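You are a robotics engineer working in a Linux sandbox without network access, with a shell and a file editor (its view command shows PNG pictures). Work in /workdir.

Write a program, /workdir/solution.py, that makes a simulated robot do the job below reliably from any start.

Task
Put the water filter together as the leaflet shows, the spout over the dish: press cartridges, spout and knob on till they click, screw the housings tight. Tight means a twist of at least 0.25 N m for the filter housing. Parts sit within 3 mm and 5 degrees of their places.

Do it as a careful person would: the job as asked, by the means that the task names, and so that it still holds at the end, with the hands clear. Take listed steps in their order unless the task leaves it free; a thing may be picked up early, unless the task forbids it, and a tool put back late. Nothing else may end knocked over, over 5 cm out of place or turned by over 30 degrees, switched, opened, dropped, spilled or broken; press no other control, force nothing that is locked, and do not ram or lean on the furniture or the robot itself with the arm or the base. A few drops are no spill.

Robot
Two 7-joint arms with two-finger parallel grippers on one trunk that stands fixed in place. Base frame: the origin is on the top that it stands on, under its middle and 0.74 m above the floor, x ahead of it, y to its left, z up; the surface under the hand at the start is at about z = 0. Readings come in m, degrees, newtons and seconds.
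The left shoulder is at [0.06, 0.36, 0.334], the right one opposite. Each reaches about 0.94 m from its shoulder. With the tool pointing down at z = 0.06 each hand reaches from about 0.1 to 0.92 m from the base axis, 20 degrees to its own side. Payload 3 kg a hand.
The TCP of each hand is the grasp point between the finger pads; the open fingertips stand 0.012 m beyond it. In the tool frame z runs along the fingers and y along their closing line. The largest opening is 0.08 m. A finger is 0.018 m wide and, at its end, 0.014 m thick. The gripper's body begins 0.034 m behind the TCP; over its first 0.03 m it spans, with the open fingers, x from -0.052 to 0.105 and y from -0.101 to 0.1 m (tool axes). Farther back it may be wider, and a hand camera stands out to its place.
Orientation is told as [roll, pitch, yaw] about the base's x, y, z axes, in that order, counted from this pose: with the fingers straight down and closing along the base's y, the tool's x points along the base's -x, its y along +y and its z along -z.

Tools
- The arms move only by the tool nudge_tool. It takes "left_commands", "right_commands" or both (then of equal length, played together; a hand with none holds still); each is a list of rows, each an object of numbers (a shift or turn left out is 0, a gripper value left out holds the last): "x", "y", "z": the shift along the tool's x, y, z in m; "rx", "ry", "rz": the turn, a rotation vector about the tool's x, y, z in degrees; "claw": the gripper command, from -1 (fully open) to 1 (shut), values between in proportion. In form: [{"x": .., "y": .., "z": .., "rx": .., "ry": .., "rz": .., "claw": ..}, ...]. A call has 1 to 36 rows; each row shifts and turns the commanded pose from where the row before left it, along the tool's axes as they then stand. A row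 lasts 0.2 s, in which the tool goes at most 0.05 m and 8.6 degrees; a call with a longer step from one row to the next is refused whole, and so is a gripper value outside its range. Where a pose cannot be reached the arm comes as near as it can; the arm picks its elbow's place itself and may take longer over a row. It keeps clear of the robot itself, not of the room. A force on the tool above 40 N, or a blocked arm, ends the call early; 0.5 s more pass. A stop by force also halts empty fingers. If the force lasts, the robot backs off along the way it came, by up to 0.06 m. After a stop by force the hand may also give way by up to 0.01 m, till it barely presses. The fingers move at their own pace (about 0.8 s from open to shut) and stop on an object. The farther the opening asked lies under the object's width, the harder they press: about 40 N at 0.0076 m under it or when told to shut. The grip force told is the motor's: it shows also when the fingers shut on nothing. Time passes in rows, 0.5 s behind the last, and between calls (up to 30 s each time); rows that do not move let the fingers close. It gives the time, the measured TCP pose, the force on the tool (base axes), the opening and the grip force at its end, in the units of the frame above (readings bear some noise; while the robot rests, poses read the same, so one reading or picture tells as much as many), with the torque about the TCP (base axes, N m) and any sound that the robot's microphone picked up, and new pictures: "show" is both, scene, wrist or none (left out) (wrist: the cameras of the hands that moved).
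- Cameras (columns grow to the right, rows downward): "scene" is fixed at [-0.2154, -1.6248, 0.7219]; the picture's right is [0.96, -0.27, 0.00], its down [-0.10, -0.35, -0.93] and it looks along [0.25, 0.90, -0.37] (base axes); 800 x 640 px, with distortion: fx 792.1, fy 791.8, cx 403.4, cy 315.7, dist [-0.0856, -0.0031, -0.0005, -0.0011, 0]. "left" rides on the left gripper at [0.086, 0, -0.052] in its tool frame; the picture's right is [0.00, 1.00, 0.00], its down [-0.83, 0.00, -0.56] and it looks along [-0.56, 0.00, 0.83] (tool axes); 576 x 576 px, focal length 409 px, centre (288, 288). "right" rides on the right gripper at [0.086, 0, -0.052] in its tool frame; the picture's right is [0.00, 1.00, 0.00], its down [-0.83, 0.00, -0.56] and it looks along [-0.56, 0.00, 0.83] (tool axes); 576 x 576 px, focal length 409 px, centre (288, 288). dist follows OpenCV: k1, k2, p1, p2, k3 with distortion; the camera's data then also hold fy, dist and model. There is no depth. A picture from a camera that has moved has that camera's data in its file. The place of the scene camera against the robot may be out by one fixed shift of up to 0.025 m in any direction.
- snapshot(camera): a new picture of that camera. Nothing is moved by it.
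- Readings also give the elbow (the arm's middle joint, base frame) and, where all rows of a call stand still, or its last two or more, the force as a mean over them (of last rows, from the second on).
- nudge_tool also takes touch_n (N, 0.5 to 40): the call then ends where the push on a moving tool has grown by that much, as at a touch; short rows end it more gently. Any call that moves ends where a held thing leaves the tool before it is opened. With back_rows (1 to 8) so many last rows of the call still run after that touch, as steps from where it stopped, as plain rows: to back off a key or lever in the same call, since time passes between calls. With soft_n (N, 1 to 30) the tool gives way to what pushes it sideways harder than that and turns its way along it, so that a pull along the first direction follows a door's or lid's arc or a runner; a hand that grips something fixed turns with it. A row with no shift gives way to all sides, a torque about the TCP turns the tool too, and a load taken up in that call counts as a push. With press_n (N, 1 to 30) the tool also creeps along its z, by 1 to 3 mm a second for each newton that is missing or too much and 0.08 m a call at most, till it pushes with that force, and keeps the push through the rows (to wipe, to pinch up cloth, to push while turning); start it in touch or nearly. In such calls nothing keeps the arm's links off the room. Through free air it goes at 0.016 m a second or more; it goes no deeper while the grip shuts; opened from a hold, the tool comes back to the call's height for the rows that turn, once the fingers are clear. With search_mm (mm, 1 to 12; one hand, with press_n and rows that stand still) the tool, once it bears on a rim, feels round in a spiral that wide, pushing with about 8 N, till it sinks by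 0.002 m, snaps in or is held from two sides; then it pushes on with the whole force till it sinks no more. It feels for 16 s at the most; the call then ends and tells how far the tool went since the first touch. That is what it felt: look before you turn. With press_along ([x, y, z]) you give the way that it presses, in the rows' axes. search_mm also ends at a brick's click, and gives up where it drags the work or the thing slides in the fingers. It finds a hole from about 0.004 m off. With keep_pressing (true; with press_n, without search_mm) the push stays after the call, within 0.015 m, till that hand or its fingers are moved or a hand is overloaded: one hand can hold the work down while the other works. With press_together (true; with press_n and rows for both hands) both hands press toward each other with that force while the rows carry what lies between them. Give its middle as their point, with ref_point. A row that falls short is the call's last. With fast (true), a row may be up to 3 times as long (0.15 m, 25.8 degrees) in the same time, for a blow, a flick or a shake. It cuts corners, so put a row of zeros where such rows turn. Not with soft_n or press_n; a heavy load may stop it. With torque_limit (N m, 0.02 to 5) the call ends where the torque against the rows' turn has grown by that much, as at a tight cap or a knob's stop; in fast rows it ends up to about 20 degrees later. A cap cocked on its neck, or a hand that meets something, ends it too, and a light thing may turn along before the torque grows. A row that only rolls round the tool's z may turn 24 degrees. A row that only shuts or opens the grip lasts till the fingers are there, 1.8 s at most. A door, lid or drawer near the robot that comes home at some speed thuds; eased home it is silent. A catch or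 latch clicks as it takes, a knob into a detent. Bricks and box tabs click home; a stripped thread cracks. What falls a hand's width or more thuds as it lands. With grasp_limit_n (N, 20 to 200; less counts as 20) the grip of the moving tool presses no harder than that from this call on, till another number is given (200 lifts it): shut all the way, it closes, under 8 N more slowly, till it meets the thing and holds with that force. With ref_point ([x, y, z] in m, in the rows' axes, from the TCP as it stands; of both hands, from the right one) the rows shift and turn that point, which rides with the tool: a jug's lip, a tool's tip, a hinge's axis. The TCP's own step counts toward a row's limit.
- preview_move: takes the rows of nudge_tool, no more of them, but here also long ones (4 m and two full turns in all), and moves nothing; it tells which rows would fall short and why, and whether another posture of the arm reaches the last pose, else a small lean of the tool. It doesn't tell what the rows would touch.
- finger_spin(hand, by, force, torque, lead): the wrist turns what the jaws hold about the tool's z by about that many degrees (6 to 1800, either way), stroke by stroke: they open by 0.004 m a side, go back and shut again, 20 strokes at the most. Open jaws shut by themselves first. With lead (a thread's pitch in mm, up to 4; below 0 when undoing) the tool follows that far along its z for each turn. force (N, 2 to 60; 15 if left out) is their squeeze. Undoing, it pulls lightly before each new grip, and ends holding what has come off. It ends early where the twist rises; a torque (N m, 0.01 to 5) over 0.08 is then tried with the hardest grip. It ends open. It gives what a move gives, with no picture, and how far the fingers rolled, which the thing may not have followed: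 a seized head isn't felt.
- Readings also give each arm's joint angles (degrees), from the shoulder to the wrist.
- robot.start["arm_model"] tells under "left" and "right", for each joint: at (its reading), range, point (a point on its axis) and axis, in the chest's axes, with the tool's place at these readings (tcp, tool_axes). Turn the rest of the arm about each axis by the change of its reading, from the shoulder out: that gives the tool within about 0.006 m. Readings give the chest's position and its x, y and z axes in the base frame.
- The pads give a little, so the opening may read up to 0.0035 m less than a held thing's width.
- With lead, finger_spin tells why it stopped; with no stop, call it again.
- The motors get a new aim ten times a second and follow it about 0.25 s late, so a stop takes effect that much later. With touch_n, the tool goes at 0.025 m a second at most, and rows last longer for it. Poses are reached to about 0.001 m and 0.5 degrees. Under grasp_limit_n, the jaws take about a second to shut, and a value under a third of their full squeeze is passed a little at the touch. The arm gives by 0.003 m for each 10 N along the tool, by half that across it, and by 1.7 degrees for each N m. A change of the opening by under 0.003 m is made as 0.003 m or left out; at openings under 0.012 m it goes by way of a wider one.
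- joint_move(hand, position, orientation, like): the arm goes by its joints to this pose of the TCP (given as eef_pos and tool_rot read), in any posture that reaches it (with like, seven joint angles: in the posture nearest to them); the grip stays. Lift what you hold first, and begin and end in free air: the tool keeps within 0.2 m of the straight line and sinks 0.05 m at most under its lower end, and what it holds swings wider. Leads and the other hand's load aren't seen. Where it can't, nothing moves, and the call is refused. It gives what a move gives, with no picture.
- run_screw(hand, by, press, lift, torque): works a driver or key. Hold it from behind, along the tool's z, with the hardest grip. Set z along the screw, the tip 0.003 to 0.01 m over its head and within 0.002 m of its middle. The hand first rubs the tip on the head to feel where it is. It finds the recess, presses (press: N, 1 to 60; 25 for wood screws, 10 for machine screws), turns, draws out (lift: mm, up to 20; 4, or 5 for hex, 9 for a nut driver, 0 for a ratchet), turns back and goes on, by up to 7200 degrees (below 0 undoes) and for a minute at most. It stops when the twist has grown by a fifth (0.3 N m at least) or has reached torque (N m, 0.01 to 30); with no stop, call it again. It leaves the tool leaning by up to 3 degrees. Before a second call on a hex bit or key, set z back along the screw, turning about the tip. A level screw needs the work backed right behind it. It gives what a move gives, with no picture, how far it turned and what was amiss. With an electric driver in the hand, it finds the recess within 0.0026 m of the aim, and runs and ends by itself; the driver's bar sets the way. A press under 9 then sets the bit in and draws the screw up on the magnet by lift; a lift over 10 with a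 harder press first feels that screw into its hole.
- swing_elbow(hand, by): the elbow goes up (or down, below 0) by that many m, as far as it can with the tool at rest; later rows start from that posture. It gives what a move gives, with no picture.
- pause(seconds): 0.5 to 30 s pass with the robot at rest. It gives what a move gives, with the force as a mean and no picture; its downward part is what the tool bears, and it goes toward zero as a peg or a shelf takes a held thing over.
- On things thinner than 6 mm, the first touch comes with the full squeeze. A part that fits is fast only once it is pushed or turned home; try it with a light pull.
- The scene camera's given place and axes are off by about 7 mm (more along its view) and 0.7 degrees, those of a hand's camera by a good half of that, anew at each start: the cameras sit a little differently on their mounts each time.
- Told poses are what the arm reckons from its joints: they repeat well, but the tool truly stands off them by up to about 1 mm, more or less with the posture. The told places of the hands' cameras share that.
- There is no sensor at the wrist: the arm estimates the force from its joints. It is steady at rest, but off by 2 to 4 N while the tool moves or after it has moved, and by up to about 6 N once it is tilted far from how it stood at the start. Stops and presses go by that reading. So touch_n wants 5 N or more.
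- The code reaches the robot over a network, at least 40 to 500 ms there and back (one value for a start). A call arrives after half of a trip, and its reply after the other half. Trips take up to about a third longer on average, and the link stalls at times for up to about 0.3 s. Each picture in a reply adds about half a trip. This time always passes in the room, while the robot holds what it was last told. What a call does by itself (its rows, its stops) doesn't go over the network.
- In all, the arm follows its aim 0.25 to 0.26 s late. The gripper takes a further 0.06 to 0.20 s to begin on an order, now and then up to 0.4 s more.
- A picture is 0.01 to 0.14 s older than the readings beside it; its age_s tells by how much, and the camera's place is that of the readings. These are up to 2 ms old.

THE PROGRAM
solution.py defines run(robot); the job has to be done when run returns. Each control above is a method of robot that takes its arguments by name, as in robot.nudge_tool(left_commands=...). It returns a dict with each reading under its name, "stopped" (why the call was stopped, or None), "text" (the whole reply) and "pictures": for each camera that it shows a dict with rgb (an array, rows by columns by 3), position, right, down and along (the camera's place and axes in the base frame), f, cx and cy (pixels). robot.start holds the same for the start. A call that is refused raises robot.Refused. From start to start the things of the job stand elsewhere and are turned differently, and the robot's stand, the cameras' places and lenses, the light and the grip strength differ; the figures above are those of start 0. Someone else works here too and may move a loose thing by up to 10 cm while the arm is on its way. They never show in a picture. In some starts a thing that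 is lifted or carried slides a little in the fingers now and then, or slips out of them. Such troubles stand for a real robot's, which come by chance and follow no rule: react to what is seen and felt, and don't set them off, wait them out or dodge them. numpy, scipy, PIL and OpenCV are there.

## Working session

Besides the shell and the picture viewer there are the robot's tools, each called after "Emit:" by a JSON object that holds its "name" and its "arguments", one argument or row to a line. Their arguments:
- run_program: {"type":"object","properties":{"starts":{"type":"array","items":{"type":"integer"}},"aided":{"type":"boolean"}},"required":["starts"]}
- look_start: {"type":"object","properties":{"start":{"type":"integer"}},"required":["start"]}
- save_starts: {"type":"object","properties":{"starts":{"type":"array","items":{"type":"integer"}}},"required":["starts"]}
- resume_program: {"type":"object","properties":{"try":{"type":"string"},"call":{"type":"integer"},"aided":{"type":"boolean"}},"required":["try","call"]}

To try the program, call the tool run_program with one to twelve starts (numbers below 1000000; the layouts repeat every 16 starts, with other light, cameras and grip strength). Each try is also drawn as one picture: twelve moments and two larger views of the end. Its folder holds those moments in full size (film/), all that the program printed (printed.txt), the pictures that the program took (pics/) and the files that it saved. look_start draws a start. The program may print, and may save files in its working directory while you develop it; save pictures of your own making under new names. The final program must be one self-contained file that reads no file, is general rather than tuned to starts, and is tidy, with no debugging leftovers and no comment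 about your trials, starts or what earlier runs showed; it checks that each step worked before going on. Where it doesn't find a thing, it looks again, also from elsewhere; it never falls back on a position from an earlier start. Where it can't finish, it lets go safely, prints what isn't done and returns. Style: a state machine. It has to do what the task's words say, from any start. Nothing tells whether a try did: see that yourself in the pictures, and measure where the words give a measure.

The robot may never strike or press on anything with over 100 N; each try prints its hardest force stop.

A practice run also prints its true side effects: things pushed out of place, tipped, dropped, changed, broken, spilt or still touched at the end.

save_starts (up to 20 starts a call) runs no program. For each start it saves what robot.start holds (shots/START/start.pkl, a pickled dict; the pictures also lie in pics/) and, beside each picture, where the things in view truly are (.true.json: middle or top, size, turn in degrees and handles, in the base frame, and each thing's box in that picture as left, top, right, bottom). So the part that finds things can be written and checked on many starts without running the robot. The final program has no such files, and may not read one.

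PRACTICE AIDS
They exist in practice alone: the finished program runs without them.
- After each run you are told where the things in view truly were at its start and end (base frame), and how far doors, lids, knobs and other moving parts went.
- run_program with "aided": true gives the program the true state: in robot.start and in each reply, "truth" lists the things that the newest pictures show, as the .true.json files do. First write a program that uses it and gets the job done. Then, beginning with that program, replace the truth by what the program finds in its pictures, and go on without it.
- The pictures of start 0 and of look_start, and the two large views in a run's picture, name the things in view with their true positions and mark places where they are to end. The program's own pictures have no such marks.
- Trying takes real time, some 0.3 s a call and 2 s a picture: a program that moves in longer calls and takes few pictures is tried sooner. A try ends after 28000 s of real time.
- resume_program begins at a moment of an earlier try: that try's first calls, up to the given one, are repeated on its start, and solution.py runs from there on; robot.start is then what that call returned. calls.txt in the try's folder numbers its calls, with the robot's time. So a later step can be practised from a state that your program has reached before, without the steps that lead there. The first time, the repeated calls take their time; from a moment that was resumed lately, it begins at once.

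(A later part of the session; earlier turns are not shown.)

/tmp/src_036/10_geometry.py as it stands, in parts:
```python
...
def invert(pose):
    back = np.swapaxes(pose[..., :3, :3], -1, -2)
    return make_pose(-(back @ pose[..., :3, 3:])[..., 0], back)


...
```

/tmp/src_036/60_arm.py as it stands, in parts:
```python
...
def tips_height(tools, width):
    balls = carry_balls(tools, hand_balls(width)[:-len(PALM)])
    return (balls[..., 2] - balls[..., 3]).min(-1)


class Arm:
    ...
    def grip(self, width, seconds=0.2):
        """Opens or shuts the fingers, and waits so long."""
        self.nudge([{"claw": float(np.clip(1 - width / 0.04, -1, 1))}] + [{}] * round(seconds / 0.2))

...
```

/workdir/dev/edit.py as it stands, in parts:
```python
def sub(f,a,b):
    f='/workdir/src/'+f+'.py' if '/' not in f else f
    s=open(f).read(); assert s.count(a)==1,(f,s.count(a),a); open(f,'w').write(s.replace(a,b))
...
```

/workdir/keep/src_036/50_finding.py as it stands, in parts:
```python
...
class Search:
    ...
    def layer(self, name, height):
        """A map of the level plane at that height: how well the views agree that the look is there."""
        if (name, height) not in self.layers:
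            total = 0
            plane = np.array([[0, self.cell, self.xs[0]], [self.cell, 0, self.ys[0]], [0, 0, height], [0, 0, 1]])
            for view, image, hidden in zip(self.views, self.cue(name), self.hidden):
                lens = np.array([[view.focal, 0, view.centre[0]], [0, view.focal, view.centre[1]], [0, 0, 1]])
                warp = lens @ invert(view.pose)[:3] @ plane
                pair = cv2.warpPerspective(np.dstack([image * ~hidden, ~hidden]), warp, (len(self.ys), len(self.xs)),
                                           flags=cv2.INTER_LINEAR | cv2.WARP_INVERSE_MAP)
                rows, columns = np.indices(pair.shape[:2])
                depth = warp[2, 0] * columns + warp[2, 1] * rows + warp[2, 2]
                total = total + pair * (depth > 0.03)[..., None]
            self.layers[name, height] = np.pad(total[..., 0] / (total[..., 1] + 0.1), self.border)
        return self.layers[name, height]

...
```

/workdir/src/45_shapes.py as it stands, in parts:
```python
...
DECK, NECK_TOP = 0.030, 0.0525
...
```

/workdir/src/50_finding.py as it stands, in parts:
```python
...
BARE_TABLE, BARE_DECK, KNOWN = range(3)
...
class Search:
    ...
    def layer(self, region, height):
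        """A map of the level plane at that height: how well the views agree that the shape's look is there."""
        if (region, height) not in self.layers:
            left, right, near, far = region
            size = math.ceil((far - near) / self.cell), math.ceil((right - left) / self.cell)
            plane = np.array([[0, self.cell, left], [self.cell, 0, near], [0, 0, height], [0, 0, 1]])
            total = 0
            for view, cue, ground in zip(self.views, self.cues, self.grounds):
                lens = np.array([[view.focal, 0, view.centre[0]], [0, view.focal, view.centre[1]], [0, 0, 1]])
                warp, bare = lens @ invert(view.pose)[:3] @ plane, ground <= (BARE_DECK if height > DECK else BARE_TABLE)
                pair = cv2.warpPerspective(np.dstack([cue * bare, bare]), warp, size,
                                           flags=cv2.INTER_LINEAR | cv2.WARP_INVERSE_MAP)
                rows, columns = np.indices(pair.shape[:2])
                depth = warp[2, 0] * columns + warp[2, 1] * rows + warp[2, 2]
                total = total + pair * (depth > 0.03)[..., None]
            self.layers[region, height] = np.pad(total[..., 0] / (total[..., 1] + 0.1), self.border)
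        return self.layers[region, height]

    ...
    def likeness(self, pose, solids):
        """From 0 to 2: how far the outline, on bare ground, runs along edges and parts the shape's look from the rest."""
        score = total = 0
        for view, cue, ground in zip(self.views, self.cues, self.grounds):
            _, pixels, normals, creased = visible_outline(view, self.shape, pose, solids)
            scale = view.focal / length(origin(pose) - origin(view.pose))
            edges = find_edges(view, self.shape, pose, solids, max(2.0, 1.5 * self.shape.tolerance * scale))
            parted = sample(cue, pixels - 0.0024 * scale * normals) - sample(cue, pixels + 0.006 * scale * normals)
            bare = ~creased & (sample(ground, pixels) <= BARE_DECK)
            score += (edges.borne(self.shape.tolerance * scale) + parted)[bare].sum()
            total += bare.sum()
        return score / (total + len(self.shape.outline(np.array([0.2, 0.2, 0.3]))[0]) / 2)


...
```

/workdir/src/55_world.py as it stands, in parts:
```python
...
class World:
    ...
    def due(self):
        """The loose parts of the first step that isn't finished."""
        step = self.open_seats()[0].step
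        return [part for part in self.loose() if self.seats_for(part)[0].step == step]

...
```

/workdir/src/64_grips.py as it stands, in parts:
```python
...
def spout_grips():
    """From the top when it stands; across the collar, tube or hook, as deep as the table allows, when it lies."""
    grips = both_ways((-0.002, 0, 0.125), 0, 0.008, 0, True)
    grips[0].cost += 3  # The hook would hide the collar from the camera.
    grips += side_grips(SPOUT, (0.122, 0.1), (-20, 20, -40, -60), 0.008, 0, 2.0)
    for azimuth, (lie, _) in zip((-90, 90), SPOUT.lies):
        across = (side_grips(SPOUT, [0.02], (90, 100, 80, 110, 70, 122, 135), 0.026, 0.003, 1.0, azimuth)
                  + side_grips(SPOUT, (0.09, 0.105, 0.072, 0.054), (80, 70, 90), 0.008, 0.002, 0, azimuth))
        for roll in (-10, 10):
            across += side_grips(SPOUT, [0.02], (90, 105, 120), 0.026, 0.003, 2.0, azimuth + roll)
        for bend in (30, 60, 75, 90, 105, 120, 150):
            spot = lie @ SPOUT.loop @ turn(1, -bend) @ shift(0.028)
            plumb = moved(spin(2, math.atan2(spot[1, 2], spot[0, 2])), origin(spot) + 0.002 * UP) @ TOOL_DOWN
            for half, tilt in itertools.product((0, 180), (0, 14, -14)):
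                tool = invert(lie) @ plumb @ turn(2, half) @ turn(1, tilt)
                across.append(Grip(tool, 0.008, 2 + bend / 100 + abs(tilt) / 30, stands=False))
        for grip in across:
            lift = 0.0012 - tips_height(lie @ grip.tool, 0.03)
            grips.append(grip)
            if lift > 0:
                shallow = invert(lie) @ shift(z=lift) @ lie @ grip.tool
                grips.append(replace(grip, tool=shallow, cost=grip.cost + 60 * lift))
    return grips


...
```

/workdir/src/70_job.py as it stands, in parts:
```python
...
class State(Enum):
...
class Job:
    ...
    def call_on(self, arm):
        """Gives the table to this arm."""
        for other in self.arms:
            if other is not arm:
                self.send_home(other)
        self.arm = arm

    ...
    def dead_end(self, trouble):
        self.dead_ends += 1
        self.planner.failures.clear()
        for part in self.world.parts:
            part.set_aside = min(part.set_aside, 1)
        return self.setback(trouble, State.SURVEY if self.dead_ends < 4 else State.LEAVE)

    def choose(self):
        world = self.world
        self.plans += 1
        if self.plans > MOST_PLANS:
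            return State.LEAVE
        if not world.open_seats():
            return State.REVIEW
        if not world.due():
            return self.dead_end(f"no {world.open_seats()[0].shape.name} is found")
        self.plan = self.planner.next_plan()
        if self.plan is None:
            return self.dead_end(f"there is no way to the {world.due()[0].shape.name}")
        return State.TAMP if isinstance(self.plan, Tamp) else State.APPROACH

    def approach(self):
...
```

```bash
cd /workdir; cat dev/lg.sh; cat dev/hooks.py; grep -n "spout" runs/039_start130/log.txt | cut -c1-220 | sed -n 1,70p
```

```text
#!/bin/bash
# lg.sh run : compact log; only the plans that had something odd
python3 - "$@" <<'P'
import sys,glob,re
full='-a' in sys.argv
for a in sys.argv[1:]:
  if a=='-a': continue
  for d in (glob.glob(f'/workdir/runs/{a}') or sorted(glob.glob(f'/workdir/runs/{a}*'))):
    t=open(d+'/log.txt').read(); blocks=re.split(r'\n(?=PLAN|NO PLAN|END)',t); print('==',d.split('/')[-1],len(blocks)-2,'plans',blocks[-1].strip()[:40])
    for b in blocks:
        odd='!!' in b or 'REVIEW' in b or 'Traceback' in b or 'limit' in b or 'blocked' in b or 'push' in b[:20] or 'search' in b or 'heard: th' in b or 'missing [\'' in b
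        odd=odd or any(float(x)<0.4 for x in re.findall(r'(?<!base) sup ([\d.]+)',b)) or any(max(map(abs,map(float,x.split()[:2])))>2.6 for x in re.findall(r'truth-fit \(([^)]*)\)',b))
        if odd or full: print('\n'.join(l[:190] for l in b.strip().split('\n') if full or not re.match(r'\s+(width|hop err|press \d+  h|heard: snap|stopped: the twist|stopped: .*it sank)|RECOVER',l)))
P
# ---- development hooks ----
import pickle, time, traceback, builtins
_log=open('log.txt','w'); _J={'n':0,'clock':0,'calls':0,'truth':None,'state':''}
def LOG(*a): _log.write(' '.join(str(x) for x in a)+'\n'); _log.flush()
def mm(v): return '('+' '.join('%.1f'%x for x in np.ravel(v)*1000)+')'
np.set_printoptions(suppress=True)
MOST_SETBACKS=20
def print(*a): LOG('!!',*a)
_read=Arm.read
def read(self,reply):
    _J['clock']=reply.get('clock',0); t=reply.get('text','')
    if reply.get('stopped') and 'as much as was asked' not in reply['stopped']: LOG('   stopped:',reply['stopped'][:160])
    if 'heard' in t: LOG('   '+t[t.index('heard'):].split('\n')[0][:80])
    _J['last']=reply
    return _read(self,reply)
Arm.read=read
def look(self):
    r=self.robot.snapshot(camera=self.hand); p=r['pictures'][self.hand]; v=View(p,self.camera,self.pose,self.width); v.n=_J['n']=_J['n']+1
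    job=_J['job']; T=r.get('truth'); _J['truth']=T['things'] if isinstance(T,dict) else T
    pickle.dump(dict(pic={**p,'rgb':cv2.imencode('.png',np.asarray(p['rgb'],np.uint8))[1]},hand=self.hand,tool=self.pose,width=self.width,error=self.camera.error,state=_J['state'],
        things=[t.pose for t in job.world.things],seats=[None if t.seat is None else job.world.seats.index(t.seat) for t in job.world.things],hold=job.hold,place=job.place,
        part=job.plan and job.world.things.index(job.plan.part),truth=_J['truth'],arms=[(a.pose,a.posture) for a in job.arms]),open('view%03d.pkl'%v.n,'wb'))
    return v
Arm.look=look
_fit=fit
def fit(shape,pose,views,solids,freedom,frame=None,search=0.006):
    out,sup=_fit(shape,pose,views,solids,freedom,frame,search)
    if _J['state']=='align':
        F=np.eye(4) if frame is None else frame; c=lambda P: carry(P,shape.middle[None])[0]; tr=''
        if _J['truth'] and shape is not BASE:
            t=min(_J['truth'],key=lambda t: length(np.array(t['centre'])-c(out))); tr='truth-fit '+mm(np.array(t['centre'])-c(out))
        if shape is not BASE or sup<0.6 or length(c(out)-c(pose))>0.0008: LOG('   v%s fit %s d%s rot%s sup %.2f'%(views[0].n if views else '-',shape.name[:5],mm((c(out)-c(pose))@F[:3,:3]),np.degrees(Rotation.from_matrix(F[:3,:3].T@out[:3,:3]@pose[:3,:3].T@F[:3,:3]).as_rotvec()).round().astype(int),sup),tr)
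    return out,sup
def _wrap(cls,name,after):
    f=getattr(cls,name)
    def g(self,*a,**k):
        r=f(self,*a,**k); after(self,r,*a,**k); return r
    setattr(cls,name,g)
_wrap(Arm,'feel',lambda s,r,pose,*a,**k: LOG('   feel off',mm(origin(s.pose)-origin(pose))) if _J['state']!='approach' and not (_J['state'] in('fit','set_down') and pose[2,3]-_J['job'].goal[2,3]>0.015) or r>0.002 else None)
_wrap(Arm,'press',lambda s,r,f,**k: LOG('   press',f,k or '','h %.1f'%(1000*_J['job'].height()),_J['last']['text'].partition('since the first')[2].split('\n')[0] if k else ''))
_wrap(Arm,"grip",lambda s,r,w,*a: LOG('   width %.4f'%s.width) if w==0 else None)
_wrap(Arm,'hop',lambda s,r,q: LOG('   hop err' if np.abs(s.posture-q).max()<0.1 else '!! hop off',np.degrees(np.abs(s.posture-q)).max().round()))
_hop=Arm.hop
def _h(s,q):
    try: _hop(s,q)
    except s.robot.Refused: LOG('   hop refused',s.hand,np.degrees(s.posture).round(),np.degrees(q).round(),origin(s.pose).round(2),origin(s.chain.tool(q)).round(2)); raise
Arm.hop=_h
_wrap(World,'orient',lambda s,r,p,v: LOG('   orient %s %.2f'%(p.shape.name[:5],r)) if p.shape not in(RING,SPOUT) and r<1 and (len(v)==1 or abs(r)<1) else None)
_wrap(Arm,'twist',lambda s,r,*a: LOG('   screwed',a,r,'h %.1f'%(1000*_J['job'].height()),[l for l in _J['last']['text'].split('\n') if 'roll' in l or 'twist' in l][:1]))
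def _settled(s,r,thing,pose,views,state='check'):
    if _J['state']!=state: return
    c=lambda P: carry(P,thing.shape.middle[None])[0]; tr=''
    if _J['truth']: tr='truth-fit '+mm(min((np.array(t['centre'])-c(r[0]) for t in _J['truth']),key=length))
    LOG('   v%d %s d%s turn %.0f sup %.2f'%(views[0].n,state[:5],mm(c(r[0])-c(pose)),np.degrees(np.arccos(np.clip(r[0][:3,2]@pose[:3,2],-1,1))),r[1]),tr)
def _seatfit(s,r,thing,pose,views,freedom=None,*a,**k):
    if freedom is ON_A_SEAT and (_J['state'] in('check','review') or r[1]>0.35 and thing.shape is not SPOUT or r[1]>0.45):
        LOG('   v%d seatfit %s %s d%s turn %.1f s %.2f'%(views[0].n if views else 0,_J['state'],thing.shape.name[:5],mm(origin(r[0])-origin(pose)),np.degrees(length(turn_between(pose,r[0]))),r[1]))
_wrap(World,'fit',_seatfit)
_wrap(World,'settle',_settled); _wrap(World,'refit',lambda *a: _settled(*a,'approach'))
def _plan(s,p):
    if p is None: return LOG('NO PLAN')
    d='%s %s at %s'%(p.arm.hand,p.part.shape.name,p.part.middle.round(3))
    if isinstance(p,Tamp): LOG('PLAN %.0fs tamp'%_J['clock'],d)
    elif isinstance(p,Push): LOG('PLAN %.0fs push'%_J['clock'],d,p.offset.round(3),p.tool[:3,2].round(2))
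    else: LOG('PLAN %.0fs'%_J['clock'],d,'grip z%.0f tilt %.0f'%(p.grip.tool[2,3]*1000,math.degrees(math.acos(np.clip(-p.grip.tool[2,2],-1,1)))),'-> seat' if p.target.seat else '-> up' if upright(p.target.places[0]) else '-> lie')
_wrap(Planner,'next_plan',_plan)
def _surveyed(s,r):
    LOG('SURVEYED',[x.shape.name[:5] for x in s.world.seats[3:6]],'missing',[t.shape.name for t in s.world.things if t.pose is None],'base',None if s.world.base.pose is None else mm(origin(s.world.base.pose)),[mm(origin(a.camera.error)) for a in s.arms])
_wrap(Job,'survey',_surveyed)
def _sb(s,r,trouble,state):
    if not isinstance(trouble,(str,Halt,s.robot.Refused)): LOG(traceback.format_exc()); builtins.print('ERROR',repr(trouble)[:100]); s.setbacks+=10
    if s.arm and _J['state']!='check': LOG('   (v%d in %s)'%(s.arm.look().n,_J['state']))
_wrap(Job,'setback',_sb)
def in_reach(self,poses,*onward):
    marks=np.unique(np.linspace(0,len(poses)-1,24).round().astype(int)); P=np.array([*poses[marks],*onward])
    t=self.robot.preview_move(**{f"{self.hand}_commands":self.rows(P)})['text']
    if 'every row is in reach' in t: return True
    _J['pv']=_J.get('pv',0)+1; pickle.dump((self.hand,self.posture,P,t),open('preview%d.pkl'%_J['pv'],'wb'))
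    LOG('   preview',_J['pv'],'of',len(P),t[:230].replace('\n',' ')); return False
Arm.in_reach=in_reach
for _s in State:
    if _s is not State.END:
        def _mk(name,f):
            def g(self):
                _J['state']=name
                if name in('recover','look_again','leave','survey'): LOG(name.upper())
                return f(self)
            return g
        setattr(Job,_s.name.lower(),_mk(_s.name.lower(),getattr(Job,_s.name.lower())))
def run(robot):
    _J['job']=job=Job(robot); t=time.time(); pickle.dump({k:v for k,v in robot.start.items() if k!='pictures'},open('start.pkl','wb'))
    try: job.run()
    except Exception: LOG(traceback.format_exc()); builtins.print('CRASH',traceback.format_exc()[-300:])
    builtins.print('setbacks',job.setbacks,'open',len(job.world.open_seats()))
    LOG('END clock %.0f real %.0f'%(_J['clock'],time.time()-t))
175:PLAN 1394s right spout at [ 0.36  -0.395  0.008] grip z105 tilt 70 -> up
178:   v98 fit spout d(-2.0 0.0 -2.1) rot[1 1 1] sup 0.82 truth-fit (-1.0 0.1 -1.2)
181:PLAN 1452s left spout at [ 0.272 -0.097  0.075] grip z125 tilt 0 -> seat
193:PLAN 1618s left spout at [ 0.353 -0.142  0.021] grip z142 tilt 87 -> lie
196:!! Setback: the spout isn't in the fingers
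204:PLAN 1714s left spout at [ 0.353 -0.143  0.02 ] grip z145 tilt 94 -> lie
208:!! Setback: the spout isn't in the fingers
213:PLAN 1785s left spout at [ 0.353 -0.144  0.019] grip z145 tilt 93 -> lie
222:!! Setback: there is no way to the spout
226:PLAN 1948s left spout at [ 0.354 -0.143  0.02 ] grip z144 tilt 90 -> lie
229:!! Setback: the spout isn't in the fingers
234:PLAN 2039s left spout at [ 0.357 -0.147  0.021] grip z144 tilt 97 -> lie
242:PLAN 2112s left spout at [ 0.357 -0.147  0.02 ] grip z145 tilt 93 -> lie
246:   v166 fit spout d(0.3 0.9 2.5) rot[ 1 -2  0] sup 0.66 truth-fit (3.7 0.8 -4.4)
249:PLAN 2192s left spout at [0.195 0.035 0.008] grip z105 tilt 70 -> up
252:   v169 fit spout d(-1.6 0.4 -2.7) rot[ 1  3 -1] sup 0.91 truth-fit (-0.4 0.2 -2.7)
255:PLAN 2233s left spout at [0.23  0.045 0.075] grip z125 tilt 0 -> seat
263:   v172 fit spout d(0.8 -0.0 -0.5) rot[0 0 0] sup 0.70 truth-fit (-0.7 0.9 -0.8)
268:   v173 seatfit check spout d(-0.1 -0.9 0.4) turn 0.6 s 0.65
269:   v173 seatfit check spout d(0.2 -0.2 0.4) turn 3.7 s 0.54
270:   v173 seatfit check spout d(0.6 -0.4 1.3) turn 2.6 s 0.49
271:   v173 seatfit check spout d(0.2 -0.2 0.2) turn 0.5 s 0.52
272:   v173 seatfit check spout d(0.4 -0.3 0.6) turn 0.7 s 0.41
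273:   v173 seatfit check spout d(0.3 -0.3 0.4) turn 0.7 s 0.34
274:   v173 seatfit check spout d(0.4 -0.3 0.4) turn 0.9 s 0.34
275:   v173 seatfit check spout d(0.1 -0.2 0.0) turn 0.5 s 0.37
276:   v173 seatfit check spout d(0.1 -0.3 0.1) turn 3.6 s 0.39
277:   v173 seatfit check spout d(0.2 -0.2 0.1) turn 1.9 s 0.40
278:   v173 seatfit check spout d(0.3 -0.2 0.5) turn 1.0 s 0.43
279:   v173 seatfit check spout d(0.2 -0.2 0.6) turn 0.4 s 0.40
280:   v173 seatfit check spout d(-0.6 -0.3 0.2) turn 1.5 s 0.46
281:   v173 seatfit check spout d(0.4 1.1 1.7) turn 2.1 s 0.46
282:   v173 seatfit check spout d(-0.3 -0.1 -0.3) turn 0.7 s 0.38
283:   v173 seatfit check spout d(0.3 -0.1 0.5) turn 0.6 s 0.40
284:   v173 seatfit check spout d(0.9 0.2 2.7) turn 2.9 s 0.42
285:   v173 seatfit check spout d(0.2 -0.1 0.1) turn 2.2 s 0.38
286:   v173 seatfit check spout d(0.4 -0.1 0.5) turn 1.5 s 0.38
287:   v173 seatfit check spout d(0.3 -0.1 0.3) turn 1.0 s 0.38
288:   v173 seatfit check spout d(0.2 -0.1 0.3) turn 1.0 s 0.44
289:   v173 seatfit check spout d(0.6 0.0 1.2) turn 0.9 s 0.48
290:   v173 seatfit check spout d(0.6 0.0 1.2) turn 1.6 s 0.52
291:   v173 seatfit check spout d(0.4 0.0 0.9) turn 2.3 s 0.53
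304:   v177 seatfit review spout d(-1.1 -0.7 1.1) turn 0.8 s 0.60
305:   v177 seatfit review spout d(0.3 -0.0 -1.4) turn 0.6 s 0.50
306:   v177 seatfit review spout d(0.4 -0.1 -1.6) turn 0.7 s 0.50
307:   v177 seatfit review spout d(0.4 -0.0 -1.3) turn 1.7 s 0.49
308:   v177 seatfit review spout d(0.5 0.1 -1.1) turn 0.8 s 0.47
309:   v177 seatfit review spout d(0.4 0.1 -1.0) turn 1.2 s 0.45
310:   v177 seatfit review spout d(0.4 0.1 -0.7) turn 1.4 s 0.46
311:   v177 seatfit review spout d(0.3 0.2 0.0) turn 3.7 s 0.49
312:   v177 seatfit review spout d(0.4 0.2 -0.1) turn 1.4 s 0.51
313:   v177 seatfit review spout d(0.2 0.3 1.1) turn 0.9 s 0.48
314:   v177 seatfit review spout d(0.4 -0.0 -1.1) turn 0.7 s 0.49
315:   v177 seatfit review spout d(0.4 0.1 -0.7) turn 1.3 s 0.52
316:   v177 seatfit review spout d(0.4 0.0 -1.1) turn 1.1 s 0.54
317:   v177 seatfit review spout d(0.4 0.2 -0.6) turn 0.8 s 0.53
318:   v177 seatfit review spout d(0.3 -0.1 -1.4) turn 1.0 s 0.51
319:   v177 seatfit review spout d(0.2 -0.1 -0.9) turn 1.2 s 0.52
320:   v177 seatfit review spout d(0.5 0.2 -0.7) turn 2.0 s 0.55
321:   v177 seatfit review spout d(0.2 0.3 0.2) turn 0.7 s 0.51
322:   v177 seatfit review spout d(0.3 0.3 0.2) turn 1.7 s 0.49
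323:   v177 seatfit review spout d(0.4 0.2 -0.8) turn 2.6 s 0.47
324:   v177 seatfit review spout d(0.4 0.2 -0.4) turn 1.5 s 0.47
325:   v177 seatfit review spout d(0.5 0.4 -0.0) turn 0.6 s 0.45
326:   v177 seatfit review spout d(0.4 0.3 -0.5) turn 2.5 s 0.48
327:   v177 seatfit review spout d(0.4 0.4 0.2) turn 0.8 s 0.49
```

```bash
cd /workdir; cat dev/edit.py; python3 - <<'E'
import sys; sys.path.insert(0,'dev')
from edit import *
sub('64_grips',"""            lift = 0.0012 - tips_height(lie @ grip.tool, 0.03)
            grips.append(grip)
            if lift > 0:
                shallow""","""            lift = 0.0012 - tips_height(lie @ grip.tool, 0.03)
            grips.append(replace(grip, cost=grip.cost - 100 * max(lift, 0)))
            if lift > 0:
                shallow""")
sub('70_job',"""        if self.plan is None:
            return self.dead_end(f"there is no way to the {world.due()[0].shape.name}")
        return State.TAMP if isinstance(self.plan, Tamp) else State.APPROACH
""","""        if self.plan:
            return State.TAMP if isinstance(self.plan, Tamp) else State.APPROACH
        if all(arm.parked for arm in self.arms):
            return self.dead_end(f"there is no way to the {world.due()[0].shape.name}")
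        self.call_on(None)
        return State.CHOOSE
""")
sub('50_finding',"""                warp, bare = lens @ invert(view.pose)[:3] @ plane, ground <= (BARE_DECK if height > DECK else BARE_TABLE)
""","""                warp = lens @ invert(view.pose)[:3] @ plane
                bare = ground <= (BARE_DECK if height > DECK else BARE_TABLE)
""")
sub('50_finding',"From 0 to 2: how far the outline, on bare ground, runs along edges and parts the shape's look from the rest.","From 0 to 2: how far the outline runs along edges and parts the shape's look from bare ground.")
E
grep -n "self.arm\b" src/70_job.py | head -60; cat src/55_world.py
```

```text
def sub(f,a,b):
    f='/workdir/src/'+f+'.py' if '/' not in f else f
    s=open(f).read(); assert s.count(a)==1,(f,s.count(a),a); open(f,'w').write(s.replace(a,b))
def between(f,a,b,new):
    f='/workdir/src/'+f+'.py' if '/' not in f else f
    s=open(f).read(); i=s.index(a); j=s.index(b,i) if b else len(s); open(f,'w').write(s[:i]+new+s[j:])
44:        self.arm = self.plan = self.hold = self.place = self.goal = self.missing = self.last_seen = None
70:        self.arm = arm
85:        self.arm = arm
101:                views.append(self.arm.look())
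207:        arm, plan = self.arm, self.plan
219:        arm, plan = self.arm, self.plan
240:        arm, plan, planner = self.arm, self.plan, self.planner
258:        arm, part, seat, world = self.arm, self.plan.part, self.plan.target.seat, self.world
278:        arm, part = self.arm, self.plan.part
290:        if self.arm.feel(moved(self.goal, near * UP), 0.004, 6) < 0.002:
291:            self.arm.feel(moved(self.goal, last * UP), 0.0015, 6)
296:        return self.arm.pose[2, 3] - self.goal[2, 3]
299:        self.arm.feel(moved(self.arm.pose, -self.arm.pose[2, 3] * UP))
300:        self.plan.part.put(self.arm.pose @ invert(self.hold))
305:        self.arm.grip(release_width(self.plan.grip))
306:        self.arm.go(backed(self.arm.pose, RETREAT), 0.015)
310:        arm, shape, seat = self.arm, self.plan.part.shape, self.plan.target.seat
322:        arm = self.arm
335:        arm, start, turned, tight = self.arm, self.height(), 0, False
356:            if world.sits(part, [self.arm.look()]) or world.sits(part, self.look_at(part.middle, 0.25, 2)):
359:        pose, support = world.settle(part, part.pose, [self.arm.look()])
396:        arm = self.arm
# ---------------------------------------------------------------------------
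# What is known of the table.
# ---------------------------------------------------------------------------
# How far a fit may shift (m) and turn (rad) a thing.
NEARLY_FIXED = (0.001, 0.001, 0.001, 0.001, 0.001, 0.003)
ON_ITS_SUPPORT = (0.01, 0.01, 1e-5, 1e-4, 1e-4, 0.3)
ANY_WAY = (0.01, 0.01, 0.008, 0.2, 0.2, 0.3)
IN_HAND = (0.004, 0.002, 0.004, 0.02, 0.1, 0.02)
ON_A_SEAT = (0.003, 0.003, 0.006, 0.03, 0.03, 0.1)
# The planes that a part may lie on where it is on the base, or leans against it.
BEDS = [shift(z=height) @ turn(axis, slope) for height in (0.015, DECK, 0.045)
        for axis, slope in [(0, 0), *itertools.product((0, 1), (-30, -15, 15, 30))]]
# The likeness from which a part counts as found, and from which the search ends.
LIKELY, SURE = 0.55, 1.45


@dataclass(eq=False)
class Seat:
    """A part's place on the base.

    The part is lowered from hover above the height where it is let go, and has
    passed every rim that it could stick on once it is less than entered above it.
    """
    step: int
    shape: Shape
    place: tuple
    hover: float
    entered: float
    let_go: float = 0.0


def seats(cartridges):
    """The seats in the leaflet's order, given the cartridge for each neck."""
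    return ([Seat(1, RING, (*neck, DECK), 0.03, 0.002, 0.0195) for neck in NECKS]
            + [Seat(2, shape, (*neck, DECK), 0.04, 0.0145) for shape, neck in zip(cartridges, NECKS)]
            + [Seat(3, HOUSING, (*neck, 0.038), 0.095, 0.0115) for neck in NECKS]
            + [Seat(4, DISH, (*RECESS, 0.022), 0.045, 0.004), Seat(5, SPOUT, (*SPOUT_POST, DECK), 0.04, 0.012),
               Seat(6, KNOB, (*KNOB_POST, DECK), 0.035, 0.008)])


def upright(pose):
    return pose[2, 2] > 0.8


def respun(pose):
    """A round part's pose, turned about its axis so that its -x points up as far as it can."""
    return pose if abs(pose[2, 2]) > 0.95 else pose @ spin(2, math.atan2(-pose[2, 1], -pose[2, 0]))


def laid_flat(shape, pose):
    """The nearest pose in which a part rests on the bare table."""
    lies = [lie for lie, _ in shape.lies]
    if shape is not SPOUT:
        pose, lies = respun(pose), lies + [shape.flipped]
    lie = max(lies, key=lambda lie: lie[2, :3] @ pose[2, :3])
    change = pose @ invert(lie)
    flat = spin(2, math.atan2(change[1, 0] - change[0, 1], change[0, 0] + change[1, 1])) @ lie
    return moved(flat, (carry(pose, shape.middle[None]) - carry(flat, shape.middle[None]))[0] * [1, 1, 0])


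def other_hooks(pose):
    """The poses that a spout with its stem in the same place may have as well."""
    flat = not differ(pose, laid_flat(SPOUT, pose), 0.002, 2) and not upright(pose)
    return list(pose @ turn(2, np.array([180]) if flat else np.arange(15, 360, 15)))


class Thing:
    """Its pose is None while it isn't known where it is; seat is set once it is fitted."""

    def __init__(self, shape):
        self.shape, self.seat, self.set_aside = shape, None, 0
        self.put(None)

    def put(self, pose):
        self.pose = pose
        self.solids = [] if pose is None else [solid.placed(pose) for solid in self.shape.solids]

    @property
    def middle(self):
        return carry(self.pose, self.shape.middle[None])[0]


def colours_at(view, points):
    return np.stack([sample(view.balanced[..., i], view.project(points)) for i in range(3)], -1)


def surface(view, shape, pose, solids, heights):
    """The colours on the flank of a round part at these heights, or None where they aren't in view."""
    eye = carry(invert(pose), origin(view.pose)[None])[0]
    z, angle = grid(heights, math.atan2(eye[1], eye[0]) + np.radians(np.arange(-45, 46, 1.5)))
    points = carry(pose, np.stack([shape.radius * np.cos(angle), shape.radius * np.sin(angle), z], -1))
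    if np.hypot(*eye[:2]) < 0.55 * length(eye - shape.middle) or not view.shows(points, solids).all():
        return None
    return np.log(colours_at(view, points) + 10).reshape(len(heights), -1, 3).mean(0)


def band_evidence(view, shape, pose, solids):
    """Above zero where the wide band, which marks the open end, is at the foot."""
    zone = np.arange(0.011, 0.015 if shape is HOUSING else 0.0175, 0.001)
    strips = [surface(view, shape, pose, solids, heights)
              for heights in (zone, zone + 0.012, shape.height - zone, shape.height - zone - 0.012)]
    if any(strip is None for strip in strips):
        return 0.0
    if shape is HOUSING:
        foot, head = ((a - b).mean(0) @ shape.mix for a, b in (strips[:2], strips[2:]))
        return float(np.clip((foot - head) / 0.1, -1, 1))
    ribs = [strip.mean(1) - cv2.GaussianBlur(strip.mean(1), (1, 0), 0, sigmaY=4).ravel() for strip in strips]
    foot, head = (((a - b) ** 2).mean() for a, b in (ribs[:2], ribs[2:]))
    return float((foot - head) / (foot + head + 2e-5))


def face_evidence(view, shape, pose, solids):
    """Above zero where the end in view is as it should be: slots in a dish's head, a hole in the others' foot."""
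    eye = carry(invert(pose), origin(view.pose)[None])[0]
    head = eye[2] > 0
    x, y, z = grid(np.linspace(-0.8, 0.8, 17), np.linspace(-0.8, 0.8, 17), [shape.height * head])
    x, y, z = (column[np.hypot(x, y) < 0.81] for column in (x, y, z))
    points, out = carry(pose, np.stack([x * shape.radius, y * shape.radius, z], -1)), np.hypot(x, y)
    if unit(eye - z[0] * UP)[2] * (1 if head else -1) < 0.5 or not view.shows(points, solids).all():
        return 0.0
    colours = np.log(colours_at(view, points) + 10)
    if shape is HOUSING:
        smooth = np.stack([x ** 0, x, y, x * x, x * y, y * y], -1)
        uneven = np.abs(colours - smooth @ np.linalg.lstsq(smooth, colours, rcond=None)[0])
        marked = (np.median(uneven.mean(1)) - 0.025) / 0.015
    elif shape is DISH:
        marked = colours[out < 0.66].mean(1).std() / 0.06 - 1
    else:
        marked = (colours[(out > 0.5) & (out < 0.7)].mean() - colours[out < 0.21].mean()) / 0.1 - 1
    return float(np.clip(marked, -1, 1)) * (1 if head == (shape is DISH) else -1)


def match_grille(view, pose, pixel=0.0005):
    """How well the slots of a dish near this pose show in the picture, and their shift and turn in its frame."""
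    if unit(carry(invert(pose), origin(view.pose)[None])[0] - DISH.height * UP)[2] < 0.35:
        return 0.0, None, None
    steps = pixel * np.arange(-76, 77)
    y, x, z = grid(steps, steps, [DISH.height])
    pixels = view.project(carry(pose, np.stack([x, y, z], -1)))
    face = np.log(sample(view.channel(GREY), pixels) + 10).reshape(len(steps), -1)
    face = cv2.GaussianBlur(face, (0, 0), 5) - face
    found = []
    for heading in range(0, 180, 4):
        pattern = np.zeros((83, 83), np.float32)
        cv2.fillPoly(pattern, [np.round(16 * (carry(turn(2, heading), slot)[:, :2] / pixel + 41)).astype(np.int32)
                               for slot in GRILLE.slots], 1, shift=4)
        pattern = cv2.GaussianBlur(pattern, (0, 0), 1) - cv2.GaussianBlur(pattern, (0, 0), 5)
        _, score, _, (column, row) = cv2.minMaxLoc(cv2.matchTemplate(face, pattern, cv2.TM_CCOEFF_NORMED))
        found.append((score, shift(steps[column + 41], steps[row + 41]), turn(2, heading)))
    return max(found, key=lambda entry: entry[0])


def slot_evidence(views, pose):
    """From 0 to 1: how plainly the slots of a dish show at this pose."""
    score, offset, _ = max((match_grille(view, pose) for view in views if view.shows(origin(pose)[None], []).all()),
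                           key=lambda match: match[0], default=(0, None, None))
    return ramp(score, 0.4, 0.6) if score > 0.4 and length(origin(offset)) < 0.004 else 0


def locate(shape, pose, views, solids, freedom, frame=None, search=0.006):
    """Like fit, but a dish is also fitted by its slots where they show."""
    found = [fit(shape, pose, views, solids, freedom, frame, search)]
    for view in views[:3] if shape is DISH else ():
        score, offset, heading = match_grille(view, pose)
        if score > 0.5:
            slotted, support = fit(GRILLE, pose @ offset @ heading, views, solids, freedom, frame, 0.0015)
            found.append((slotted @ invert(heading), support))
            break
    return max(found, key=lambda entry: entry[1] - 0.15 * (entry is found[0]))


class World:
    def __init__(self):
        self.base, self.leaflet, self.rest = Thing(BASE), Thing(LEAFLET), Thing(REST)
        self.parts = [Thing(shape) for shape in [RING] * 3 + [HOUSING] * 3 + [KNOB] + CARTRIDGES + [DISH, SPOUT]]
        self.things = [self.base, self.leaflet, self.rest] + self.parts
        self.seats = seats(CARTRIDGES)

    def solids(self, *without):
        return TRUNK + [solid for thing in self.things if thing not in without for solid in thing.solids]

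    def bounds(self):
        """The table, the wall behind it, and the work places to either side, whose things aren't looked at."""
        if self.base.pose is None:
            return [TABLE]
        x, y, _ = self.base.middle
        return [TABLE, box((x + 0.37, 2), (-2, 2), (0, 2)),
                box((-0.1, 1), (y + 0.68, 2), (0, 0.3)), box((-0.1, 1), (-2, y - 0.68), (0, 0.3))]

    def loose(self):
        return [part for part in self.parts if part.seat is None and part.pose is not None]

    def open_seats(self):
        return [seat for seat in self.seats if all(part.seat is not seat for part in self.parts)]

    def seats_for(self, part):
        """The open seats that take the part, the nearest first."""
        return sorted((seat for seat in self.open_seats() if seat.shape is part.shape),
                      key=lambda seat: length(origin(self.seat_pose(seat)) - part.middle))

    def seat_pose(self, seat):
        return self.base.pose @ shift(*seat.place)

    def stuck_on(self, part):
        """The open seat that the part rests on without being fitted, or None. A ring must be round its neck."""
        if part.shape is RING and carry(part.pose, circle(0, 0, 0, RING.radius))[:, 2].max() > NECK_TOP - 0.0015:
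            return None
        seat = self.seats_for(part)[0]
        off_centre = length((origin(self.seat_pose(seat)) - origin(part.pose))[:2])
        return seat if upright(part.pose) and off_centre < 0.006 else None

    def due(self):
        """The loose parts of the first step that isn't finished."""
        step = self.open_seats()[0].step
        return [part for part in self.loose() if self.seats_for(part)[0].step == step]

    def ghosts(self, part):
        """The solids of all parts that may be fitted before this one, at their seats."""
        last = self.seats_for(part)[0].step if part else self.seats[-1].step
        return [solid.placed(self.seat_pose(seat)) for seat in self.open_seats()
                if seat.step <= last and not (part and self.seats_for(part) == [seat]) for solid in seat.shape.solids]

    def fit(self, thing, pose, views, freedom=ON_ITS_SUPPORT, search=0.006):
        """Fits the thing to the nearest views that show it. Returns the pose and the share borne out."""
        others = self.solids(thing)
        corners = carry(pose, np.vstack([solid.corners for solid in thing.shape.solids]))
        worth = [view.shows(corners, []).mean() / length(origin(view.pose) - corners.mean(0)) for view in views]
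        best = [views[i] for i in np.argsort(worth)[::-1][:6] if worth[i] > 0]
        return locate(thing.shape, pose, best, others, freedom, search=search)

    def overlap(self, part, pose):
        """How deep the part would stand in other things."""
        return -clearance(self.solids(part) + [TABLE], carry_balls(pose, part.shape.balls)).min()

    def rested(self, part, pose):
        """The pose, leaning from this one, in which the part lies lowest on what is under it."""
        middle = carry(pose, part.shape.middle[None])[0]
        roll, pitch, height = grid(np.arange(-42, 43, 6), np.arange(-42, 43, 6), np.arange(0.004, 0.07, 0.002))
        poses = moved(turn(0, roll) @ turn(1, pitch) @ moved(pose, -middle), middle * [1, 1, 0] + height[:, None] * UP)
        depths = -clearance(self.solids(part) + [TABLE], carry_balls(poses, part.shape.balls), 0.0).min(-1)
        return poses[np.argmin(height + 5 * depths + 5e-5 * np.hypot(roll, pitch))]

    def refit(self, thing, pose, views):
        """Fits the thing on its support or on the bare table; where it fits poorly, also from places round about."""
        found = [self.fit(thing, pose, views)]
        if thing in self.parts:
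            flat = laid_flat(thing.shape, pose)
            if np.abs(flat - pose)[2, 2:].sum() > 0.001 and self.overlap(thing, flat) < 0.004:
                found.append(self.fit(thing, flat, views))
        starts = list(moved(pose, circle(0, 0, 0, 0.006, 6))) if found[0][1] < 0.6 else []
        if found[0][1] < 0.85 and abs(pose[2, 2]) < 0.3 and thing.shape in CARTRIDGES + [HOUSING, DISH]:
            starts += [pose @ shift(z=along) for along in (-0.018, -0.009, 0.009, 0.018)]
            if thing.shape not in CARTRIDGES:
                starts += [pose @ shift(z=along) @ thing.shape.flipped for along in (-0.008, 0, 0.008)]
        found += [self.fit(thing, start, views, search=0.004) for start in starts]
        best = max(found, key=lambda entry: entry[1] + 0.05 * (entry is found[0]))
        if thing.shape is DISH and abs(pose[2, 2]) < 0.3:
            swung = moved(turn(2, np.arange(-20, 21, 10)) @ moved(best[0], -origin(best[0])), origin(best[0]))
            return max((self.fit(thing, start, views) for start in swung), key=lambda entry: entry[1])
        return self.rehook(thing, best, views, ON_ITS_SUPPORT) if thing.shape is SPOUT else best

    def rehook(self, spout, found, views, freedom):
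        """Turns a fitted spout about its stem where more edges speak for its hook there, and fewer against it."""
        def evidence(pose, support):
            shown = sum(len(visible_outline(view, SPOUT, pose, self.solids(spout))[0]) for view in views)
            return (support - 0.25) * shown

        deepest = max(self.overlap(spout, found[0]), 0) + 0.004
        others = [self.fit(spout, start, views, freedom, 0.004) for start in other_hooks(found[0])
                  if self.overlap(spout, start) < deepest]
        best = max(others, key=lambda entry: evidence(*entry), default=found)
        return best if best[1] > found[1] + 0.03 and evidence(*best) > 1.1 * evidence(*found) else found

    def settle(self, thing, pose, views):
        """Fits the thing flat on its support; where it can't lie so, or hardly looks so, also raised and leaning."""
        flat, support = self.refit(thing, pose, views)
        room = thing not in self.parts or self.overlap(thing, flat) < 0.004
        if room and (support > (0.8 if thing.shape is RING else 0.5) or thing not in self.parts):
            return flat, support
        starts = [moved(flat, rise * UP) for rise in (0, 0.006)]
        if thing.shape is RING:
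            starts += [moved(turn(2, heading) @ RING.leaning(25), origin(pose)) for heading in range(0, 360, 45)]
            starts.append(moved(pose, (NECK_TOP - DECK) * UP))
        found = [self.fit(thing, start, views, ANY_WAY) for start in starts]
        for start in [pose, flat, *moved(pose, circle(0, 0, 0, 0.008, 6))]:
            found.append(self.fit(thing, self.rested(thing, start), views, ANY_WAY))
        free, _ = max(found, key=lambda entry: entry[1])
        found += [self.fit(thing, start, views, ANY_WAY) for start in (free, self.rested(thing, free))]
        free, better = max(found, key=lambda entry: entry[1] - 20 * max(self.overlap(thing, entry[0]) - 0.004, 0))
        sunk = max(0, -clearance([TABLE], carry_balls(free, thing.shape.balls)).min())
        return (moved(free, sunk * UP), better) if not room or better > support + 0.15 else (flat, support)

    def sits(self, part, views):
        """Whether the pictures show a fitted part on its seat."""
        found = self.fit(part, part.pose, views, ON_A_SEAT)
        pose, support = self.rehook(part, found, views, ON_A_SEAT) if part.shape is SPOUT else found
        return support > 0.3 and not differ(pose, part.pose, 0.003, 4.5)

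    def orient(self, part, views):
        """Turns the model of a round part end for end where the pictures show it so. Returns the evidence."""
        if part.shape in (RING, SPOUT):
            return 1.0
        tests = [band_evidence] * (part.shape.height > 0.05) + [face_evidence]
        others = self.solids(part)
        votes = [(test(view, part.shape, part.pose, others), length(origin(view.pose) - part.middle))
                 for view in views for test in tests]
        evidence = sum(vote * (0.4 / distance) ** 2 for vote, distance in votes)
        if evidence < -0.2:
            part.put(self.fit(part, part.pose @ part.shape.flipped, views)[0])
        return evidence

    def find_base(self, views):
        """Finds the base, and with it how the cameras sit."""
        for guess in Search(BASE, views, TRUNK, cell=0.005).guesses((0.15, 0.7, -0.45, 0.45), [UPRIGHT], 1):
            pose, support = calibrate(views, guess, TRUNK)
            self.base.put(pose if support > 0.3 else None)

    def read_labels(self, views):
        """Gives each neck the cartridge that has its label's colour."""
        colours = []
        for x, y in LABELS:
            spots = grid(x + np.array([-0.004, 0.004]), y + np.linspace(-0.018, 0.018, 5), [DECK])
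            points = carry(self.base.pose, np.stack(spots, -1))
            colours.append(np.median(np.vstack(
                [colours_at(view, points[view.shows(points, self.solids(self.base))]) for view in views]), 0))
        order = max(itertools.permutations(CARTRIDGES), key=lambda shapes: sum(
            colour @ shape.mix for colour, shape in zip(colours, shapes)))
        self.seats = seats(order)

    def search(self, views):
        """Looks for the things whose place isn't known."""
        for thing in (self.leaflet, self.rest):
            if thing.pose is None:
                self.look_for_fixture(thing, views)
        for part in self.parts:
            if part.pose is None and part.shape is not RING:
                self.look_on_seats(part, views)
            if part.pose is None:
                self.look_for(part, views)

    def round_base(self, near, far, side):
        x, y, _ = origin(self.base.pose)
        return x - near, x + far, y - side, y + side

    def look_for_fixture(self, thing, views):
        guesses = Search(thing.shape, views, self.solids()).guesses(self.round_base(0.45, 0.36, 0.5), [UPRIGHT], 1)
        pose, support = self.refit(thing, guesses[0], views) if guesses else (None, 0)
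        thing.put(pose if support > 0.35 else None)

    def look_on_seats(self, part, views):
        """Finds a part that has fallen onto a seat. A dish that lies flat in its recess is fitted by that."""
        free = [seat for seat in self.open_seats() if seat.shape is part.shape]
        leans = [UPRIGHT] + other_hooks(UPRIGHT) * (part.shape is SPOUT)
        if part.shape in CARTRIDGES:
            leans += [turn(2, heading) @ turn(1, lean) for lean, step in ((5, 60), (13, 30))
                      for heading in range(0, 360, step)]
        starts = [self.seat_pose(seat) @ shift(z=0.7 * seat.entered) @ lean for seat in free for lean in leans]
        found = [self.fit(part, start, views, ON_A_SEAT) for start in starts
                 if any(view.shows(carry(start, part.shape.balls[:, :3]), []).all() for view in views)]
        pose, support = max(found, key=lambda entry: entry[1], default=(None, 0))
        if support > (0.55 if part.shape in (SPOUT, HOUSING) else 0.68):
            part.put(pose)
            if self.orient(part, views) > 0 and part.shape is DISH:
                part.seat = None if differ(pose, self.seat_pose(free[0]), 0.003, 4) else free[0]

    def look_for(self, part, views):
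        """Looks on the table, then also on the base and leaning against it, till the part is found for sure."""
        shape, solids = part.shape, self.solids()
        hiding = [solid for solid in solids if shape is not SPOUT or solid.high[2] > 0.012]
        search = Search(shape, views, hiding, self.base.pose)

        def guesses(region, beds, count):
            return [pose for pose in search.guesses(region, beds, count) if self.overlap(part, pose) < 0.014]

        def merit(pose):
            leans, depth = differ(pose, laid_flat(shape, pose), 0.001, 1), max(self.overlap(part, pose) - 0.005, 0)
            slots = slot_evidence(views, pose) if shape is DISH else 0
            return search.likeness(pose, solids) + 0.7 * slots - 40 * depth - 0.05 * leans

        def candidates():
            for pose in guesses(self.round_base(0.45, 0.36, 0.6), [UPRIGHT], 4)[:5]:
                yield self.settle(part, pose, views)
            free = [self.fit(part, pose, views, ANY_WAY, 0.009)[0]
                    for pose in guesses(self.round_base(0.15, 0.15, 0.28), BEDS, 1)[:8]]
            for pose in sorted(free, key=merit)[-1:]:
                yield self.fit(part, pose, views, ANY_WAY)
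                yield self.settle(part, pose, views)

        found, best = None, LIKELY
        for pose, support in candidates():
            worth = merit(pose) if support > 0.28 else 0
            if worth > best:
                found, best = pose, worth
            if best > SURE:
                break
        part.put(found)
        if found is not None:
            self.orient(part, views)
```

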